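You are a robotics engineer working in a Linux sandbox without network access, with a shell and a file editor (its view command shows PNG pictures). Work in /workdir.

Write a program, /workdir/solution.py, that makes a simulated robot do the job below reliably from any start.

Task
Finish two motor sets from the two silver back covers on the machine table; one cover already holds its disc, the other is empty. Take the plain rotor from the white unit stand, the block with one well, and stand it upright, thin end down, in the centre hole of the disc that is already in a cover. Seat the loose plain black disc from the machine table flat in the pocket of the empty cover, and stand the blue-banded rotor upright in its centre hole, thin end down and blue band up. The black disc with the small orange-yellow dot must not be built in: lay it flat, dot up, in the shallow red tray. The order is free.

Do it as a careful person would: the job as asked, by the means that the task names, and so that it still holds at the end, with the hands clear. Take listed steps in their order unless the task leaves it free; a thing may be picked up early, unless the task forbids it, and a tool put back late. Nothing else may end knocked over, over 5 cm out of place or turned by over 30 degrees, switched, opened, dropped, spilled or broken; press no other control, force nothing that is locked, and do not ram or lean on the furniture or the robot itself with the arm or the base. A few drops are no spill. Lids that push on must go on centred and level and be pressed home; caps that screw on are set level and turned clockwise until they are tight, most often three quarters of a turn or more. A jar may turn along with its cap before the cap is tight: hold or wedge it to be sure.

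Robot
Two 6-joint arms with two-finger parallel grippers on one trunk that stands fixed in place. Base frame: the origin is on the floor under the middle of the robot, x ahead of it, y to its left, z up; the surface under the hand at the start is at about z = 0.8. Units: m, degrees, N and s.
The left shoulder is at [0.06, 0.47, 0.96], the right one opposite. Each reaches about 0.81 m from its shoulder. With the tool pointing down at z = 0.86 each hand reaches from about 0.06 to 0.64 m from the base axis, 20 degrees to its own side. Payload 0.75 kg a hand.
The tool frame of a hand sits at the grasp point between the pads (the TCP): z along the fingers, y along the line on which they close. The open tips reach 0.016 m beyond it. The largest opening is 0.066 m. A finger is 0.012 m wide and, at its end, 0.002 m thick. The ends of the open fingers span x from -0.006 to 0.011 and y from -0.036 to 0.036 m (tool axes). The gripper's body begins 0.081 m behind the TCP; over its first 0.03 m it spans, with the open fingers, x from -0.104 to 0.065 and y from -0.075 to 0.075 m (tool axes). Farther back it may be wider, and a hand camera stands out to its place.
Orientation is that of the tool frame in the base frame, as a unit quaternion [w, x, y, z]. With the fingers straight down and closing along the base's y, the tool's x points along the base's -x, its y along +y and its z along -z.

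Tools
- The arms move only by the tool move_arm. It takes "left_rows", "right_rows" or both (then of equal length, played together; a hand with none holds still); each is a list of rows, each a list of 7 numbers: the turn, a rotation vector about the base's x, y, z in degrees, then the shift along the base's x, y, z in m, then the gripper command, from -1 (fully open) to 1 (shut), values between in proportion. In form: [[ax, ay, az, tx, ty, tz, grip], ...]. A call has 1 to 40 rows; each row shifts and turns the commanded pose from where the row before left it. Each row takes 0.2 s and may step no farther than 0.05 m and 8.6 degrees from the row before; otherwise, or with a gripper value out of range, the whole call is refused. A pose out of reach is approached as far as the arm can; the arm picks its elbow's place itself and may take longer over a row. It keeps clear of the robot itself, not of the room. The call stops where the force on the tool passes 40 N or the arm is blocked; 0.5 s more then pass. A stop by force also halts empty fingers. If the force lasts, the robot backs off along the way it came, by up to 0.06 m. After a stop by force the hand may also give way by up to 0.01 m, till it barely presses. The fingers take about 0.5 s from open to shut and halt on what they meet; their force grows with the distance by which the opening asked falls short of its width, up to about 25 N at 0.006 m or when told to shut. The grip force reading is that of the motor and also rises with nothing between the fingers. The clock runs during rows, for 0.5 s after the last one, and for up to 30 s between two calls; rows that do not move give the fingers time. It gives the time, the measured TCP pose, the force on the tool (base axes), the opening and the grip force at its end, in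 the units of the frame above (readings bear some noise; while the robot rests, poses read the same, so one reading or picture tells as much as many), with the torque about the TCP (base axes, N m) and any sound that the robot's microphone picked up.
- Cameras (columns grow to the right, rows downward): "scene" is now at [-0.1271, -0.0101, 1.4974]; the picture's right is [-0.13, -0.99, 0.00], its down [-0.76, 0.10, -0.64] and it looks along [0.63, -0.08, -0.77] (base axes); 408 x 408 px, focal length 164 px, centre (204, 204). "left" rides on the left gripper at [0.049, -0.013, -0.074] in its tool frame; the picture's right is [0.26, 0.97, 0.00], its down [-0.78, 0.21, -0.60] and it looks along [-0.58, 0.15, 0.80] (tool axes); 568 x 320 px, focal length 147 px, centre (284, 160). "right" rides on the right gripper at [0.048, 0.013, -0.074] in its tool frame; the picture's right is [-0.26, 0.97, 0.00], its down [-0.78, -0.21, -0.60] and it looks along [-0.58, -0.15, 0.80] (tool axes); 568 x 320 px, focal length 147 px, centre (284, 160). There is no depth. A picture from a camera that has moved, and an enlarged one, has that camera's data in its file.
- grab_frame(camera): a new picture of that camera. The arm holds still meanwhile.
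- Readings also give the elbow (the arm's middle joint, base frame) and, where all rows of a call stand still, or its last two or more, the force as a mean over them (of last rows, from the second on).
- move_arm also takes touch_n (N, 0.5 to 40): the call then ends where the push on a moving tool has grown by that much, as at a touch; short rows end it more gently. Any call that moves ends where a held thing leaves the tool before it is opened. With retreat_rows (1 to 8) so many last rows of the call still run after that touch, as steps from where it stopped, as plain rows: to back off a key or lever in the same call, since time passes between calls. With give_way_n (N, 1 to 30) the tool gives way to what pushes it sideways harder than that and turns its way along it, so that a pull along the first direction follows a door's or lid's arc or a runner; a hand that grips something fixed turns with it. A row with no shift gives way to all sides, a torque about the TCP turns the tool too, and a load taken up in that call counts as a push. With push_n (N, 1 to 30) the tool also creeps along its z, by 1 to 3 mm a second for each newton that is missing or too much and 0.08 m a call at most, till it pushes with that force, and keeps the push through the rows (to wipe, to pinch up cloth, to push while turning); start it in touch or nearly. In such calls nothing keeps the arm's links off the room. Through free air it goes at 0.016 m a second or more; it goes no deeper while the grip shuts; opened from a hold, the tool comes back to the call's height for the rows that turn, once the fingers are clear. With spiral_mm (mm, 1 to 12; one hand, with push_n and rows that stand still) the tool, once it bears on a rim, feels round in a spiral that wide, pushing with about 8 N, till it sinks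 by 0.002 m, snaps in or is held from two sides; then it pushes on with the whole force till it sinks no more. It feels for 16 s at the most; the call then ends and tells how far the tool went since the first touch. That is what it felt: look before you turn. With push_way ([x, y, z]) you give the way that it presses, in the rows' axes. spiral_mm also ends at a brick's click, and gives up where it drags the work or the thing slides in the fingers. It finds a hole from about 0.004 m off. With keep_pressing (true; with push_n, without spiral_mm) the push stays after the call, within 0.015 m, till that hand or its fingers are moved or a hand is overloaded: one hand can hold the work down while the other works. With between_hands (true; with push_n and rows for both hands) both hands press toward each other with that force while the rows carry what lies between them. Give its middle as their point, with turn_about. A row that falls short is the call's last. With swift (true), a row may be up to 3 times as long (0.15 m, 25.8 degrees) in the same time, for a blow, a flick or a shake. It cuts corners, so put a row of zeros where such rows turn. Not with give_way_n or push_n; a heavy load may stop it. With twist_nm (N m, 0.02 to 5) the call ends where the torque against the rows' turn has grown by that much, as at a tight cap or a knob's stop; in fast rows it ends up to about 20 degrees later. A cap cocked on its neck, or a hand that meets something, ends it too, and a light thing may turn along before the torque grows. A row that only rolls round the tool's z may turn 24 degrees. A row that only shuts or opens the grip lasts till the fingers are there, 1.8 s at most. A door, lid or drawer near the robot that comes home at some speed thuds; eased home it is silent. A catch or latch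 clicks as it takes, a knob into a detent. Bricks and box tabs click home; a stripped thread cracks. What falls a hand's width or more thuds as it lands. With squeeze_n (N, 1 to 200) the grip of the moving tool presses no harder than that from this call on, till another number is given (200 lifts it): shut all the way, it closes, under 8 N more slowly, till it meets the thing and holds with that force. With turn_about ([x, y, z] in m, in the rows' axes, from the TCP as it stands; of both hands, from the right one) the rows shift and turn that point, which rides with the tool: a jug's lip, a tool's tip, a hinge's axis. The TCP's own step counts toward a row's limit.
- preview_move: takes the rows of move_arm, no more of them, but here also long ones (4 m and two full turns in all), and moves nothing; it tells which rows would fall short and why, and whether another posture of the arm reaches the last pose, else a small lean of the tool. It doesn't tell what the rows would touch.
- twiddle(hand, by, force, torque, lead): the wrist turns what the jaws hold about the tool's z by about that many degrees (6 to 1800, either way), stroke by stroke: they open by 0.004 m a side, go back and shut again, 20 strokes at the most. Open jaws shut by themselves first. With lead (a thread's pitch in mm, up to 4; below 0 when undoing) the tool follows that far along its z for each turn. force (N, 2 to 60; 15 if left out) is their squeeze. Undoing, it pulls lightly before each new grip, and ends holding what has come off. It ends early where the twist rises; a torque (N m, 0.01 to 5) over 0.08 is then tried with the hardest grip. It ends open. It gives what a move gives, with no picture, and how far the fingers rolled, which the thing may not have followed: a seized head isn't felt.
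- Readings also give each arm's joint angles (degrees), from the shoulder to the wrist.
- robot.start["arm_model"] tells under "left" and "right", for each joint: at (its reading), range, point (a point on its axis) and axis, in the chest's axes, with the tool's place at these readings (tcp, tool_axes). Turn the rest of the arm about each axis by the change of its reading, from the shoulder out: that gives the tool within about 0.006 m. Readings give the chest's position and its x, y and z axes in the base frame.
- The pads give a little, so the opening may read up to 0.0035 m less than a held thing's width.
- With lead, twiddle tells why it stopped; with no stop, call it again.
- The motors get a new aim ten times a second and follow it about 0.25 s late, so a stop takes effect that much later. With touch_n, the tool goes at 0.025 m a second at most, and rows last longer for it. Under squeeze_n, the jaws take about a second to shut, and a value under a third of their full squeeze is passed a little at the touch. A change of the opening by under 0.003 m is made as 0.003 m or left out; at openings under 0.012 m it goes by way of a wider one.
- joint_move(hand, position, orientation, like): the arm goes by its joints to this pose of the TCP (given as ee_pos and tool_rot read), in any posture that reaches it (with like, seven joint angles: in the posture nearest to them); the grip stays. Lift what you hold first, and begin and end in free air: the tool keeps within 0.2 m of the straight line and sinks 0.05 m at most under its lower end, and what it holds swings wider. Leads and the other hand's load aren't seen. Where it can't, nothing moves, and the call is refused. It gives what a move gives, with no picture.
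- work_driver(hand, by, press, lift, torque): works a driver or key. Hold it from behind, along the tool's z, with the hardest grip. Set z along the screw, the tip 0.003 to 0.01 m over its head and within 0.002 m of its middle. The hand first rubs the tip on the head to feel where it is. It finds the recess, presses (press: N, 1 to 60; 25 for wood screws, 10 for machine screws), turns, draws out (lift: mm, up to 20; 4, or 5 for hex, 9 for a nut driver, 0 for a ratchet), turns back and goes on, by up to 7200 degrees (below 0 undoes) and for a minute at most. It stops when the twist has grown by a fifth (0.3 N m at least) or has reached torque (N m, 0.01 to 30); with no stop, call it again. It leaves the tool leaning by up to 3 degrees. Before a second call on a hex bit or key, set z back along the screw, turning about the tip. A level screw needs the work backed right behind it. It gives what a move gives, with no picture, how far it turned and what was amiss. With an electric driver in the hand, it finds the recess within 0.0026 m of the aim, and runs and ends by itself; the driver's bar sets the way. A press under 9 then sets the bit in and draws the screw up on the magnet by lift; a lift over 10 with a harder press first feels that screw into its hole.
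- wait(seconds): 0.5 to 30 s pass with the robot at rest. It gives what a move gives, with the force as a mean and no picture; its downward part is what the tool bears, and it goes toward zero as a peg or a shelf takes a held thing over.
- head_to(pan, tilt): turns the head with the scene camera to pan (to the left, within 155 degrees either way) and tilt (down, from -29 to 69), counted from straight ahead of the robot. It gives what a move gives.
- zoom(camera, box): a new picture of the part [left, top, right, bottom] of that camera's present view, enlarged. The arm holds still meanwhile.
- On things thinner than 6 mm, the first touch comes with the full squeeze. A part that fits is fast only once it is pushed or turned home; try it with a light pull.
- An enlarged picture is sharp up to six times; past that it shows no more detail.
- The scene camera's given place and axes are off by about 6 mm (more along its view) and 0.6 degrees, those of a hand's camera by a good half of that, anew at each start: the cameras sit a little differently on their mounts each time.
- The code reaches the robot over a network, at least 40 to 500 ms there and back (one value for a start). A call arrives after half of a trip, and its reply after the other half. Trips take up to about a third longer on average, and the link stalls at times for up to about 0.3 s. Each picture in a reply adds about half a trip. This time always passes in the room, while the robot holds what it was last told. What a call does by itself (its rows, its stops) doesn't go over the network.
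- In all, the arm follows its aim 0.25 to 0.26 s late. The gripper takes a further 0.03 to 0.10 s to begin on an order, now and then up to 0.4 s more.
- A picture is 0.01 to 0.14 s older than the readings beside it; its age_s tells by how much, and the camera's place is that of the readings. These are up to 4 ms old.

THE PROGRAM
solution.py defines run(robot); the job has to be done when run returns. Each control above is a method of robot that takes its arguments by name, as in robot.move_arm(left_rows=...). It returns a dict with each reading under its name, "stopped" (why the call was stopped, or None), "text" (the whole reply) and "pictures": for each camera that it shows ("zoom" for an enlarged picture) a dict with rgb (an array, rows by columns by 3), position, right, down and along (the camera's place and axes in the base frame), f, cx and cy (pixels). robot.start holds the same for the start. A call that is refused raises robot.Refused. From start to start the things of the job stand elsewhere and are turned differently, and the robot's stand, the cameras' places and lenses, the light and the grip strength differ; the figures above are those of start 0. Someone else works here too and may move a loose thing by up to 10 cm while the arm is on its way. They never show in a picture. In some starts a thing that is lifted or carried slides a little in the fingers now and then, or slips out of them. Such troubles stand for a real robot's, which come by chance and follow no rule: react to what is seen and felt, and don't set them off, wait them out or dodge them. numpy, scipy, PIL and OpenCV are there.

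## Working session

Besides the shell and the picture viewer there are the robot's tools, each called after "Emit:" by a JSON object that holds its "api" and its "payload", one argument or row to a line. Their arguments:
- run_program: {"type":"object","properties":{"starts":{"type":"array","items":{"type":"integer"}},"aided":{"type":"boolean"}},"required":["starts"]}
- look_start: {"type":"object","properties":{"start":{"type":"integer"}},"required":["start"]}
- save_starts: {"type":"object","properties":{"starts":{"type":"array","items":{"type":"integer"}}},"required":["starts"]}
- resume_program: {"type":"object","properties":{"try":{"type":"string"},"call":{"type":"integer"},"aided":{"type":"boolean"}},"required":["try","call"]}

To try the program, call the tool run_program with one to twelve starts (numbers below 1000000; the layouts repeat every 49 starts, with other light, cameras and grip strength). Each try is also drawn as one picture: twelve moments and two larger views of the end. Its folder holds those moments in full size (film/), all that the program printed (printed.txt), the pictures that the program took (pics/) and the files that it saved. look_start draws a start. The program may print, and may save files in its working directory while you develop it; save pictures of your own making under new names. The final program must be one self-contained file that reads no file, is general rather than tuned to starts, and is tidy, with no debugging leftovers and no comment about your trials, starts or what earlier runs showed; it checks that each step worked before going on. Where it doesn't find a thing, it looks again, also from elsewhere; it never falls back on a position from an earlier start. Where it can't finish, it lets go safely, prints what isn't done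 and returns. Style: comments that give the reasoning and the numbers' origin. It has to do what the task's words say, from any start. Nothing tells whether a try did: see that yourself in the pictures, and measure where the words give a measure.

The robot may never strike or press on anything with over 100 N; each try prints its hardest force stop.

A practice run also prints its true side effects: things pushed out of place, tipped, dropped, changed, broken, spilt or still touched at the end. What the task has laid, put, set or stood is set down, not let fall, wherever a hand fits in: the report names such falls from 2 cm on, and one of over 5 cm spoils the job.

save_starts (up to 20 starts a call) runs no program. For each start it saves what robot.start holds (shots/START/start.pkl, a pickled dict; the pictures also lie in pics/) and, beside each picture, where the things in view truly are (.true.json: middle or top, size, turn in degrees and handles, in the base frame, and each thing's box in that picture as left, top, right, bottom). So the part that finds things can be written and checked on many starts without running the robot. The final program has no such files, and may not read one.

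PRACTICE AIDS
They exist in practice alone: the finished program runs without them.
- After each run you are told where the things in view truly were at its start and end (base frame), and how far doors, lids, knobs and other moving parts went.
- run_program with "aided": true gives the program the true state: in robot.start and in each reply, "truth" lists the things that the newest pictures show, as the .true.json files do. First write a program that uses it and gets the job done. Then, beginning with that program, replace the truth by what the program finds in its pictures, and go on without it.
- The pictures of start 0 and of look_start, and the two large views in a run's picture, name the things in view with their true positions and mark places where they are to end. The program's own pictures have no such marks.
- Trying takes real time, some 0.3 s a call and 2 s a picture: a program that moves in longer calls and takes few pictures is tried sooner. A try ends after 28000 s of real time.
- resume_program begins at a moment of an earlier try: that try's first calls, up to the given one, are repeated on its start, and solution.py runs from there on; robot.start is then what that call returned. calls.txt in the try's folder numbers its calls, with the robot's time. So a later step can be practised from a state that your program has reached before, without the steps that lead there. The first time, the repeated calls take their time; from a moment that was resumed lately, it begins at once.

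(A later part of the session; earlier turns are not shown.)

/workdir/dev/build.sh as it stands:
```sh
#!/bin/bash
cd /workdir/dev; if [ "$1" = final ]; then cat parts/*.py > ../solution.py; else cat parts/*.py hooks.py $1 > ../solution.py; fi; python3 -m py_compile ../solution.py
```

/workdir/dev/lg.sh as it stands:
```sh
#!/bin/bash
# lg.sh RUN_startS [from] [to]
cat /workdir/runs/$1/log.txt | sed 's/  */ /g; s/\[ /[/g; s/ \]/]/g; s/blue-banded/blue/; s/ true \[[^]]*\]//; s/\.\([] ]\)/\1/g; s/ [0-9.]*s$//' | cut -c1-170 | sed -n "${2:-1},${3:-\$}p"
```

```bash
cd /workdir/dev && cat parts/50_arm.py; cat t80.py
```

```text
# ---------------------------------------------------------------- one arm

class Arm:
    """Where the tool truly is, and how to bring it somewhere in spite of the joints' friction.

    The joints read wrong by a fixed angle each (zero), the tool lies a little off even then
    (wander), and the camera sits a little off its place (mount). All three are in the belief.
    """

    # Friction holds a joint until the command leads it by this much, either way. The
    # shoulder's grows with its torque.
    PLAY = np.array([0.14, 0.45, 0.42, 0.18, 0.24, 0.2]) * DEG
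    PLAY_PER_NM = np.array([0, 0.12, 0, 0.1, 0, 0]) * DEG
    # How far a joint sinks under a load's torque, and under the arm's own, which is mostly balanced.
    GIVE_PER_NM = np.array([0, 0.38, 0.2, 0.8, 0.5, 0.5]) * DEG
    OWN_GIVE_PER_NM = np.array([0, 0.19, 0.06, 0.8, 0.45, 0]) * DEG
    # A rotor is near the payload. Above about 11.3 N m (as Chain.torques counts them) the
    # shoulder still holds and sinks, but no longer rises.
    SHOULDER_LIMIT = 10.7
    # Below this reading of the elbow, the friction of shoulder and elbow (4 and 2 N m) reads as
    # over 40 N if they pull opposite ways. So an idle one leans the other's way, by this much of
    # its play; the elbow's play is no more than the doubt in its aim.
    STRAIGHT, LEAN = 46 * DEG, np.array([0.6, 2.0])
    # A joint that is moved at all sticks again about this far from where it should.
    SCATTER = np.array([0.06, 0.11, 0.12, 0.2, 0.2, 0.18]) * DEG
    # Spreads, from the errors that the task states: 2 to 6 degrees at the tool, most of it
    # in the roll of the forearm; 3 mm (more along its view) and 0.3 degrees at the camera.
    ZERO = np.array([1.5, 1.0, 1.2, 3.5, 1.5, 1.5]) * DEG
    WANDER, MOUNT = spreads(1.2, 0.5), spreads((3, 3, 5), 0.3)

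    def __init__(self, robot, belief, side):
        self.robot, self.belief, self.side = robot, belief, side
        self.chain = Chain(robot.start, side)
        self.keys = [(side, "zero"), (side, "wander"), (side, "mount")]
        for key, sigma in zip(self.keys, (self.ZERO, self.WANDER, self.MOUNT)):
            belief.reset(key, sigma)
        self.read_pose = self.reading(robot.start)
        self.mount = inverse(self.read_pose) @ View(robot.start["pictures"][side]).read_pose
        self.friction, self.limit = np.ones(6), self.SHOULDER_LIMIT
        self.grip, self.held, self.held_width = -1.0, None, 0.0
        self.borne = 1.0        # the share of the held thing's weight that the arm takes
        self.note(robot.start)
        self.take_over()

    def take_over(self):
        """At the start and after a stop the command counts from the measured pose, though the arm
        has already sunk: by about 0.7 of its sag, as friction bears the rest."""
        sag = twist_between(self.read_pose, self.chain.pose(self.aim(self.joints)))
        self.command, self.bias = self.read_pose, -0.7 * self.as_bias(sag)

    def as_bias(self, twist):
        """The bias of the command is a shift, and a turn in the tool's own axes."""
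        return np.r_[twist[:3], twist[3:] @ self.read_pose[:3, :3]]

    def reading(self, reply):
        w, x, y, z = reply[self.side + "_tool_rot"]
        return frame(reply[self.side + "_ee_pos"], Rotation.from_quat([x, y, z, w]).as_matrix())

    def note(self, reply):
        self.rounded = np.radians(reply[self.side + "_joint angles"])[Chain.JOINTS]
        self.opening = reply[self.side + "_gripper_width"]
        self.note_pose(self.reading(reply))

    def note_pose(self, pose):
        travel = np.linalg.norm(twist_between(self.read_pose, pose) * [1, 1, 1, 0.2, 0.2, 0.2])
        self.belief.fade(self.keys[1], np.exp(-travel / 0.25), self.WANDER)
        # The joints are reported to 0.1 degrees, which is a millimetre at the tool; the pose,
        # good to 0.1 mm and 0.07 degrees, supplies the finer part.
        rough, jacobian = self.chain.jacobian(self.rounded)
        spread = np.diag(spreads(0.1, 0.07) ** 2) / (0.03 * DEG) ** 2
        finer = jacobian.T @ np.linalg.solve(jacobian @ jacobian.T + spread, twist_between(rough, pose))
        self.joints, self.read_pose = self.rounded + finer, pose

    def tool_at(self, joints):
        return nudged(self.chain.pose(joints + self.belief[self.keys[0]]), self.belief[self.keys[1]])

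    @property
    def tool(self):
        return self.tool_at(self.joints)

    @property
    def camera_in_tool(self):
        return corrected(self.mount, self.belief[self.keys[2]])

    def in_range(self, joints, leeway=0.0):
        low, high = self.chain.roomy.T
        return ((joints > low - leeway) & (joints < high + leeway)).all()

    def joints_for(self, goal, leeway=0.0):
        """The readings at which the tool truly is at the goal, or None if there are none."""
        joints = self.chain.solve(nudged(goal, -self.belief[self.keys[1]]))
        if joints is None:
            return None
        joints = joints - self.belief[self.keys[0]]
        return joints if self.in_range(joints, leeway) else None

    def torques(self, joints, thing=None):
        thing = thing or self.held
        return self.chain.torques(joints, self.borne * thing.shape.MASS if thing else 0.0)

    def overload(self, joints, thing=None):
        """By how much the shoulder is too weak to rise here with a thing (or with what it holds)."""
        return sum(self.torques(joints, thing))[1] - self.limit

    def can_go(self, joints, onward):
        return onward[1] >= joints[1] or self.overload(joints) < 0

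    def aim(self, joints, way=0.0):
        """The command that holds the joints at these readings, or draws them along a way."""
        own, load = self.torques(joints)
        sag = self.OWN_GIVE_PER_NM * own + self.GIVE_PER_NM * load
        return joints - sag + way * self.friction * (self.PLAY + self.PLAY_PER_NM * np.abs(own + load))

    def send(self, aims):
        """Command these joint angles, a row each."""
        rows = []
        for aim in aims:
            goal = shifted(self.chain.pose(aim), self.bias[:3]) @ frame(axes=rot(self.bias[3:]))
            step = twist_between(self.command, goal)
            parts = int(max(np.linalg.norm(step[:3]) / 0.048, np.linalg.norm(step[3:]) / (8.3 * DEG))) + 1
            rows += [[*(step[3:] / parts / DEG).tolist(), *(step[:3] / parts).tolist(), self.grip]] * parts
            self.command = goal
        for first in range(0, len(rows), 40):
            reply = self.robot.move_arm(**{self.side + "_rows": rows[first:first + 40]})
            self.note(reply)
            if reply["stopped"]:
                self.take_over()
                raise Trouble(f"the {self.side} arm stopped: {reply['stopped']}")

    def staggered(self, path):
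        """Where shoulder and straight elbow would turn opposite ways, the one that raises the hand goes first."""
        steps, result = np.diff(path, axis=0), [path[0]]
        opposed = (steps[:, 1] * steps[:, 2] < 0) & (np.minimum(path[:-1, 2], path[1:, 2]) < self.STRAIGHT)
        raising = opposed * np.where(steps[:, 1] < 0, 1, 2)
        for joint, rows in itertools.groupby(range(len(steps)), raising.__getitem__):
            stretch, first = path[1:][list(rows)], np.arange(6) == joint
            if joint:
                stretch = np.vstack([np.where(first, stretch, result[-1]), np.where(first, stretch[-1], stretch)])
            result += list(stretch)
        return np.array(result)

    def follow(self, path, free=True):
        """Go through these joint readings; free means that the hand touches nothing.

        Each joint's command leads it by its play and its sag. At the end the lead is taken
        back, or the joint would creep on. What is still missing then corrects the lead.
        """
        path = np.vstack([self.joints, path])
        path = self.staggered(path) if free else path
        ways = np.tanh(np.diff(path, axis=0) / (0.01 * DEG))
        aims, last = [], None
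        for before, joints, lead in zip(path, path[1:], ways.copy()):
            is_straight = free and min(before[2], joints[2]) < self.STRAIGHT
            if is_straight:
                lead[1:3] += self.LEAN * (1 - np.abs(lead[1:3])) * lead[2:0:-1]
            if last is None:    # take up the play first
                aims.append(self.aim(before, 0.8 * lead))
            elif is_straight and np.abs(lead - last)[1:3].max() > 1:    # slowly, as the shoulder trails
                aims += [self.aim(before, between) for between in np.linspace(last, lead, 5)]
            aims.append(self.aim(joints, lead))
            last = lead
        self.send([*aims, aims[-1], self.aim(path[-1])])
        short = (path[-1] - self.joints) * np.abs(ways[-1])
        if short[1] < -1.5 * DEG and self.overload(self.joints) > -1.5:     # it stalls sooner than thought
            self.limit += min(0, self.overload(self.joints) - 0.4)
        elif free:
            if np.abs(path[-1] - path[0]).max() < 2 * DEG:  # the sag is unchanged, so doubt the friction too
                play = np.abs(aims[-1] - self.aim(path[-1])) + 0.1 * DEG
                self.friction = np.clip(self.friction + 0.25 * ways[-1] * short / play, 0.7, 1.4)
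                short = 0.6 * short
            self.bias = self.bias + self.as_bias(self.chain.jacobian(self.joints)[1] @ (0.7 * short))
            self.bias = np.clip(self.bias, -spreads((25, 25, 45), 6), spreads(25, 6))

    def miss(self, joints, part, goal):
        """What a part (a frame in the tool) lacks of a goal, as a twist, and its Jacobian.

        Discs and rotors are round, so a turn about the part's z does not count as a miss.
        """
        tool, jacobian = self.tool_at(joints), self.chain.jacobian(joints + self.belief[self.keys[0]])[1]
        pose = tool @ part
        jacobian[:3] += np.cross(jacobian[3:].T, pose[:3, 3] - tool[:3, 3]).T
        return np.r_[goal[:3, 3] - pose[:3, 3], np.cross(pose[:3, 2], goal[:3, 2])], jacobian

    def step_by(self, chosen, error, jacobian, tolerance):
        """The step of some joints that best removes an error, and what it is expected to leave."""
        error, rates = error / tolerance, jacobian * chosen / tolerance[:, None]
        step = np.linalg.solve(rates.T @ rates + np.eye(6) / (3 * DEG) ** 2, rates.T @ error)
        return step, ((error - rates @ step) ** 2).sum() + ((rates * self.SCATTER) ** 2).sum()

    def line(self, part, goal, step=10 * MM, tolerance=spreads(0.1, (0.1, 0.1, 3)), free=True):
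        """Bring a part straight to a goal. Where the shoulder cannot rise, the hand swings
        round the part's axis, which lets the elbow do the lifting."""
        start = self.tool @ part
        twist = self.miss(self.joints, part, goal)[0]
        count = int(max(np.linalg.norm(twist[:3]) / step, np.linalg.norm(twist[3:]) / (3 * DEG))) + 1
        path = [self.joints]
        for k in range(count):
            waypoint = nudged(start, twist * (k + 1) / count)
            for chosen in (1, 1, 1, 1, 1, 1), (1, 0, 1, 1, 1, 1):
                joints = path[-1]
                for _ in range(3):
                    joints = joints + self.step_by(chosen, *self.miss(joints, part, waypoint), tolerance)[0]
                if self.can_go(path[-1], joints):
                    break
            if not self.in_range(joints, 10 * DEG):
                raise Trouble(f"the {self.side} arm does not reach")
            path.append(joints)
        self.follow(path[1:], free)

    def shift(self, shift, **options):
        part = upright_at(self.tool)
        self.line(part, shifted(self.tool @ part, shift), **options)

    def drag(self, shift):
        """Slide the held thing over the table, which bears most of its weight."""
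        self.borne = 0.3
        try:
            self.shift(shift, step=5 * MM, free=False)
        finally:
            self.borne = 1.0

    def edge_toward(self, part, goal, tolerance):
        """A small move, by those joints whose help is worth more than their scatter."""
        miss = self.miss(self.joints, part, goal)
        options = [self.step_by(chosen, *miss, tolerance) for chosen in itertools.product((0, 1), repeat=6)][1:]
        ends = (self.joints + step for step, _ in sorted(options, key=lambda option: option[1]))
        self.follow([next(end for end in ends if self.can_go(self.joints, end))])

    def settle(self, part, goal, tolerance, tries=6):
        """Correct until a part is within the tolerance of its goal; whether it is."""
        for count in range(tries + 1):
            error = self.miss(self.joints, part, goal)[0] / tolerance
            if max(np.hypot(*error[:2]), np.abs(error[2:]).max()) < 1:
                return True
            if count < tries:
                self.edge_toward(part, goal, tolerance)
        return False

    def arc(self, part):
        """How a part moves for each unit that the shoulder alone raises it."""
        rates = self.miss(self.joints, part, self.tool)[1][:3, 1]
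        return rates / rates[2]

    def dip(self, part, goal):
        """Lower a part to a goal's height by the shoulder alone, on its known arc.

        Two joints never break free together, and the part would stray by 2 mm on the way.
        """
        error, jacobian = self.miss(self.joints, part, goal)
        self.follow([self.joints + np.eye(6)[1] * max(error[2] / jacobian[2, 1], 0.1 * DEG)], free=False)

    def set_jaws(self, opening):
        """Open to a width, or shut with 0. The command is linear from 66 mm to nothing."""
        self.grip = float(np.clip(1 - opening / (33 * MM), -1, 1))
        self.send([self.aim(self.joints)] * 4)


from t40 import *
def dense(th): return np.vstack([r * circle(24) + z * UP for a, b, r in Rotor.cylinders for z in np.arange(a, b + 1e-4, .004)])
def clear(W, th): P = apply(th.pose, dense(th)); return min(o.shape.gap(apply(inverse(o.pose), P)).min() for o in W.known(th))
if __name__ == '__main__':
  for s in range(int(sys.argv[1]), int(sys.argv[2]), 2):
    J, rng, off, put = synth(s); W = J.world; th = W.blue_rotor if s % 4 < 3 else W.plain_rotor
    for t in J.anchors:
        if t is th: break
        finish(J, t)
    while True:     # roll it till it touches something
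        yaw = rng.normal(0, .5) if rng.random() < .5 else rng.uniform(0, 6.3)
        c = np.array([rng.uniform(.32, .55), rng.uniform(-.33, .0) if th is W.blue_rotor else rng.uniform(-.05, .35)]); put(th, c, yaw)
        if clear(W, th) < 0: continue
        d = np.array([-np.sin(yaw), np.cos(yaw)]) * rng.choice([-1, 1])
        for k in range(120):
            put(th, c + d * k * .001, yaw)
            if clear(W, th) < .0005: break
        else: continue
        if th.place[0] > W.front + .02: break
    row = ['%s %s yaw %.0f' % (th.name[:4], th.place[:2], bearing(th.pose[:3, 2]) / DEG)]
    for k in range(3):
        t = time.time(); p = J.planner.plan(th, J.berth_of(th))
        if p: row.append('PLAN %s %.0f%s' % (p[0][0].side[0], np.arccos(-p[0][1][2, 2]) / DEG, ' spare' if p[1] else '')); break
        t1 = time.time(); p = J.planner.towing(th)
        if not p: row.append('STUCK'); break
        (arm, grip, stance), shift = p
        row.append('tow %s h%.0f l%.0f %s (%.0f+%.0fs)' % (arm.side[0], apply(grip, Gripper.PAD)[2] / MM, np.arccos(-grip[2, 2]) / DEG, (shift[:2] / MM).round(), t1 - t, time.time() - t1)); th.put(shifted(th.pose, shift), np.zeros(6))
    else: row.append('LOOP')
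    print(s, ' | '.join(row), flush=True)
```

```bash
cd /workdir/dev && ./build.sh && awk 'length>125{print FILENAME": "FNR": "length}' parts/*.py; ./lg.sh 053_start176 | grep -n -E "PRINT|TAKE|SET|find |STOCK" | head -40 | cut -c1-200
```

```text
5: 8.7 c13 find stand FullStand at [476.3 16.3 834] tilt 0.1
6: 8.7 c13 find tray Tray at [641.6 -282.6 815] tilt 0.1
7: 8.7 c13 find filled cover FullCover err [-37.9 330.2 0] tilt 0.0/0
8: 8.7 c13 find empty cover EmptyCover err [-2.2 3.4 -0] tilt 0.0/0
10: 8.7 c13 find plain disc Disc err [-2.3 4.1 0.5] tilt 0.0/0
11: 8.7 c13 find dotted disc Disc err [-1.2 3.6 -0.2] tilt 0.0/0
12: 8.7 c13 find blue rotor BlueRotor err [-3.5 3 -0] tilt 90.0/90
14: 8.7 c13 STOCK done [0, 0, 0, 0]
15: 8.7 c13 TAKE plain rotor left lean 50
30: 57.2 c24 SET plain rotor
61: 102.5 c48 TAKE plain disc right lean 5
77: 119.3 c61 SET plain disc
100: 137.7 c78 TAKE dotted disc right lean 15
116: 153.3 c90 SET dotted disc
134: 175.9 c104 TAKE blue rotor right lean 60
149: 191.7 c115 SET blue rotor
153: 197.8 c118 PRINT the right arm stopped: stopped in row 12 (right hand): the held thing left the tool; the commanded pose is now the measured one
154: 197.8 c118 PRINT the blue rotor is not in the fingers, which read 0 mm
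165: 205.8 c129 find blue rotor BlueRotor err [6.2 1.4 -0] tilt 90.0/90
166: 205.8 c129 STOCK done [1, 1, 1, 0]
167: 205.8 c129 PRINT no hand can bring the blue rotor to its place
176: 205.8 c138 find blue rotor BlueRotor err [6.2 1.5 -0] tilt 90.0/90
177: 205.8 c138 STOCK done [1, 1, 1, 0]
178: 205.8 c138 PRINT no hand can bring the blue rotor to its place
187: 205.8 c147 find blue rotor BlueRotor err [6.2 1.6 -0] tilt 90.0/90
188: 205.8 c147 STOCK done [1, 1, 1, 0]
189: 205.8 c147 PRINT no hand can bring the blue rotor to its place
198: 205.8 c156 find blue rotor BlueRotor err [6.2 1.6 -0] tilt 90.0/90
199: 205.8 c156 STOCK done [1, 1, 1, 0]
200: 205.8 c156 PRINT no hand can bring the blue rotor to its place
209: 205.8 c165 find blue rotor MISSING
210: 205.8 c165 STOCK done [1, 1, 1, 0]
216: 282.3 c181 find blue rotor MISSING
223: 312.8 c198 find blue rotor MISSING
233: 338.4 c208 find blue rotor BlueRotor err [6.6 1.6 -0] tilt 90.0/90
234: 338.4 c208 STOCK done [1, 1, 1, 0]
235: 338.4 c208 PRINT no hand can bring the blue rotor to its place
244: 338.4 c217 find blue rotor MISSING
245: 338.4 c217 STOCK done [1, 1, 1, 0]
254: 376.4 c234 find blue rotor MISSING
```

Emit:
{"api": "run_program", "payload": {
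  "starts": [176],
  "aided": true
}}

```text
start 176: the program ran to its end; ended at 251 s after 164 calls; force stops 0; side effects: none; picture: runs/054_start176/film.png
truly, at the start (base frame, m): rotor middle [0.477, 0.015, 0.912], turned -90.0 degrees; inertia disc bore top [0.415, 0.18, 0.798], turned -102.0 degrees; inertia disc middle [0.331, -0.178, 0.804], turned 62.0 degrees; back cover pocket top [0.454, -0.147, 0.813], turned 66.0 degrees; blue banded rotor middle [0.455, -0.302, 0.82], turned -90.0 degrees; inertia disc bore top [0.331, -0.178, 0.785], turned -115.0 degrees; test disc middle [0.31, -0.069, 0.806], turned -56.0 degrees; red reject tray top [0.643, -0.284, 0.803], turned 87.0 degrees; back cover middle [0.454, -0.147, 0.812], turned 68.0 degrees; bench scale middle [0.41, -0.5, 0.809], turned -90.0 degrees; index button middle [0.572, 0.4, 0.839], slid to -0.0 (shut 0.0, open 0.004); arbor press ram middle [0.66, -0.5, 1.123], slid to 0.0 (shut 0.0, open 0.039); bench scale tare button middle [0.324, -0.555, 0.819], slid to -0.0 (shut 0.0, open 0.002); back button middle [0.572, 0.35, 0.839], slid to -0.0 (shut 0.0, open 0.004); red reject tray middle [0.643, -0.284, 0.815], turned 87.0 degrees; white unit stand middle [0.477, 0.015, 0.834], turned -90.0 degrees
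truly, at the end (base frame, m): rotor middle [0.416, 0.179, 0.88], turned -172.0 degrees; inertia disc bore top [0.416, 0.18, 0.798], turned -102.0 degrees; inertia disc middle [0.455, -0.149, 0.817], turned 61.0 degrees; back cover pocket top [0.455, -0.149, 0.813], turned 66.0 degrees; blue banded rotor middle [0.455, -0.149, 0.88], turned 82.0 degrees; inertia disc bore top [0.455, -0.149, 0.798], turned -116.0 degrees; test disc middle [0.64, -0.282, 0.81], turned -105.0 degrees; red reject tray top [0.643, -0.284, 0.803], turned 87.0 degrees; bench scale tare button middle [0.324, -0.555, 0.819], slid to -0.0 (shut 0.0, open 0.002); bench scale middle [0.41, -0.5, 0.809], turned -90.0 degrees; gauge measure button middle [0.345, -0.718, 0.842], slid to -0.0 (shut 0.0, open 0.004); press button middle [0.572, 0.3, 0.839], slid to -0.0 (shut 0.0, open 0.004); arbor press ram middle [0.66, -0.5, 1.123], slid to 0.0 (shut 0.0, open 0.039); inertia disc middle [0.416, 0.18, 0.817], turned -90.0 degrees; back cover middle [0.415, 0.18, 0.812], turned -90.0 degrees; counter reset button middle [0.572, 0.25, 0.839], slid to -0.0 (shut 0.0, open 0.004)
truly, parts that move: index button slides from 0 (shut) to 4 (open) mm: -0 at the start, -0 to -0 on the way, -0 at the end; arbor press ram slides from 0 (shut) to 39 (open) mm: 0 at the start, 0 to 0 on the way, 0 at the end; bench scale tare button slides from 0 (shut) to 2 (open) mm: -0 at the start, -0 to -0 on the way, -0 at the end; back button slides from 0 (shut) to 4 (open) mm: -0 at the start, -0 to -0 on the way, -0 at the end; gauge measure button slides from 0 (shut) to 4 (open) mm: -0 at the start, -0 to -0 on the way, -0 at the end; gauge probe slides from 0 (shut) to 60 (open) mm: -0 at the start, -0 to -0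 on the way, -0 at the end; press button slides from 0 (shut) to 4 (open) mm: -0 at the start, -0 to -0 on the way, -0 at the end; red emergency stop slides from 0 (shut) to 8 (open) mm: 0 at the start, 0 to 0 on the way, 0 at the end
```

```bash
cd /workdir/dev && ./lg.sh 054_start176 | grep -v -E " v[0-9]{3} " | sed -n '60,140p' | cut -c1-200
```

```text
 145.7 c84 jaws 66 -> 66.0
 148.7 c85 line miss [-1.4 0.4 2.3 0.1 -0.1] F [7 4 2] over -3.2
 148.7 c88 seat True [-0.1 -1.6 22.1]
 148.7 c88 TAKE dotted disc right lean 15
 152.4 c89 jaws 66 -> 66.0
 155.4 c90 travel right to [314.7 -70.3 884] miss [-1.6 2.9 0.3 -0.1 0.2 0.2] q [58.5 20.9 97.4 -1.6 48.3 -5] zero [-1.3 -0.3 0.4 3.6 -1.3 -1.6]
 155.4 c90 fingers right True [-0.9 -0.2 -4.4 -0 -0 -0.1]
 158.5 c94 line miss [0.9 2 -1.3 -0.2 0.1] F [4 5 -1] over -4.1
 160.2 c96 edge miss [0.7 0.1 0.8 0.1 0] F [6 8 -2]
 161.9 c97 line miss [-0.8 -1.1 -0.8 -0.3 0.1] F [0 2 -2] over -4.1
 163.6 c99 edge miss [0.1 0.2 0.8 0.3 -0.3] F [3 6 0]
 165.0 c100 edge miss [0.4 -0.4 0.7 0.2 -0.3] F [2 2 -1]
 166.3 c101 jaws 0 -> 59.3
 166.3 c102 taken; grip error [0.2 0 0.4 -0.1 -1 -0]
 166.3 c102 SET dotted disc
 170.0 c103 line miss [-0.1 -0.8 -1.4 -0 -0.1] F [0 0 -4] over -3.6
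 170.0 c104 relieved q [58.2 22.8 100 -2.1 43.4 -4.7] over -3.6 limit 10.7
 176.4 c105 travel right to [648 -284 868.6] miss [1.1 -1.5 0.5 -0.2 0.1 -0.1] q [19 49.8 49.4 -4.7 66.3 4.7] zero [-1.3 -0.3 0.3 3.5 -1.3 -1.6]
 179.0 c108 line miss [-2 3 -2.9 0.1 0.3] F [22 8 -3] over -0.9
 180.7 c110 dip miss [-2 2.5 2.3 -0.4 0.9] F [-19 -7 -4]
 182.1 c111 jaws 66 -> 66.0
 185.3 c112 line miss [0.3 -0.3 4.3 0.2 -0.3] F [-12 -4 -2] over -1.8
 185.3 c113 TAKE blue rotor right lean 60
 187.9 c114 jaws 54 -> 54.1
 191.2 c115 travel right to [453.6 -301 914.6] miss [0.3 -1.6 0.4 -0 0 0.3] q [20 37.8 66.1 6.1 105.9 20.2] zero [-1.2 -0.2 0.3 3.5 -1.4 -1.5]
 191.2 c115 fingers right True [-0.9 -0.3 -4.4 -0.1 0 -0.1]
 194.1 c118 line miss [-0.7 -1.1 -2 0 0.2] F [-10 -5 -3] over -3.0
 195.7 c120 edge miss [0.8 0.1 0.3 -0 -0.4] F [16 7 -1]
 198.7 c121 line miss [-0.2 -0.3 0.1 0 0.2] F [-12 -4 -3] over -2.9
 200.5 c123 edge miss [0.2 -0.5 2.1 -0 0.1] F [-1 -1 0]
 201.9 c124 edge miss [1.1 -0.4 0.1 0 -0.4] F [8 3 -2]
 203.3 c125 jaws 0 -> 39.3
 203.3 c126 taken; grip error [0.1 0.3 0.9 -0 -0 -0]
 203.3 c126 SET blue rotor
 203.3 c126 DRAG [-15 -0 -0]
 205.8 c127 line miss [1.3 -1.8 0.3 -0.1 -0.6] F [0 -1 -5] over -2.4
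 209.5 c129 line miss [1 -0.5 2.8 0 -0.4] F [6 2 -6] over -0.7
 209.5 c130 relieved q [20.5 37.9 75.7 5.3 94.6 18.8] over -0.7 limit 10.7
 217.4 c131 travel right to [462.1 -151.7 919.3] miss [-0.8 1.9 -3.1 -0.2 0.3 -0] q [21.4 27.5 100.2 71.7 58.6 -115.9] zero [-1.3 -0.1 0.1 3.7 -1 -1.7]
 220.2 c136 line miss [-2.2 0.3 -2 -0.2 0.3] F [-6 -1 -11] over -0.9
 222.5 c140 edge miss [-0.6 -0.8 -1.7 -1.4 -0.3] F [0 -2 -11]
 223.9 c141 edge miss [0.4 0.7 -0 -0.9 -0.3] F [-4 -2 -11]
 225.3 c142 edge miss [0.4 0.7 0.1 -0.9 0.1] F [2 -1 -10]
 226.7 c143 edge miss [0.5 0.2 -0.1 -1.1 -0.2] F [-1 0 -10]
 228.1 c144 dip miss [0 0.7 1.4 -1.2 0.3] F [7 2 -10]
 229.4 c145 edge miss [1.4 0.9 2.2 -0.7 0.4] F [0 2 -11]
 231.0 c146 edge miss [1.2 -0.2 0.9 -0.8 -0.5] F [7 2 -11]
 232.4 c147 edge miss [0.7 -0.3 1.1 -0.8 -0.1] F [2 1 -9]
 233.8 c148 edge miss [0.3 -0.3 1.3 -0.8 0.4] F [5 2 -10]
 235.2 c149 dip miss [-0.8 -0.3 1 -1 1.4] F [5 2 -11]
 237.3 c150 line miss [-0.1 -0.1 3.5 0.4 0.3] F [-6 0 -8] over -0.8
 238.8 c151 jaws 54 -> 54.2
 242.2 c152 line miss [-0.1 -1.3 1.5 0.3 0] F [10 1 -2] over -4.3
 249.5 c155 travel right to [330 -440 1040] miss [0.2 1.2 1.4 -0.1 0.4 0.1] q [8 -15.9 110.2 -3.8 87.4 8.4] zero [-1.4 -0.2 0.4 3.7 -1.5 -1.9]
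 249.5 c155 fingers right True [-0.8 -0.2 -4.6 -0 -0 -0.1]
 249.5 c155 fingers left True [-1.8 1 -1.3 0.2 -0.1 -0.1]
 249.5 c164 STOCK done [1, 1, 1, 1]
 249.5 c164 END real 309 cpu 52
```

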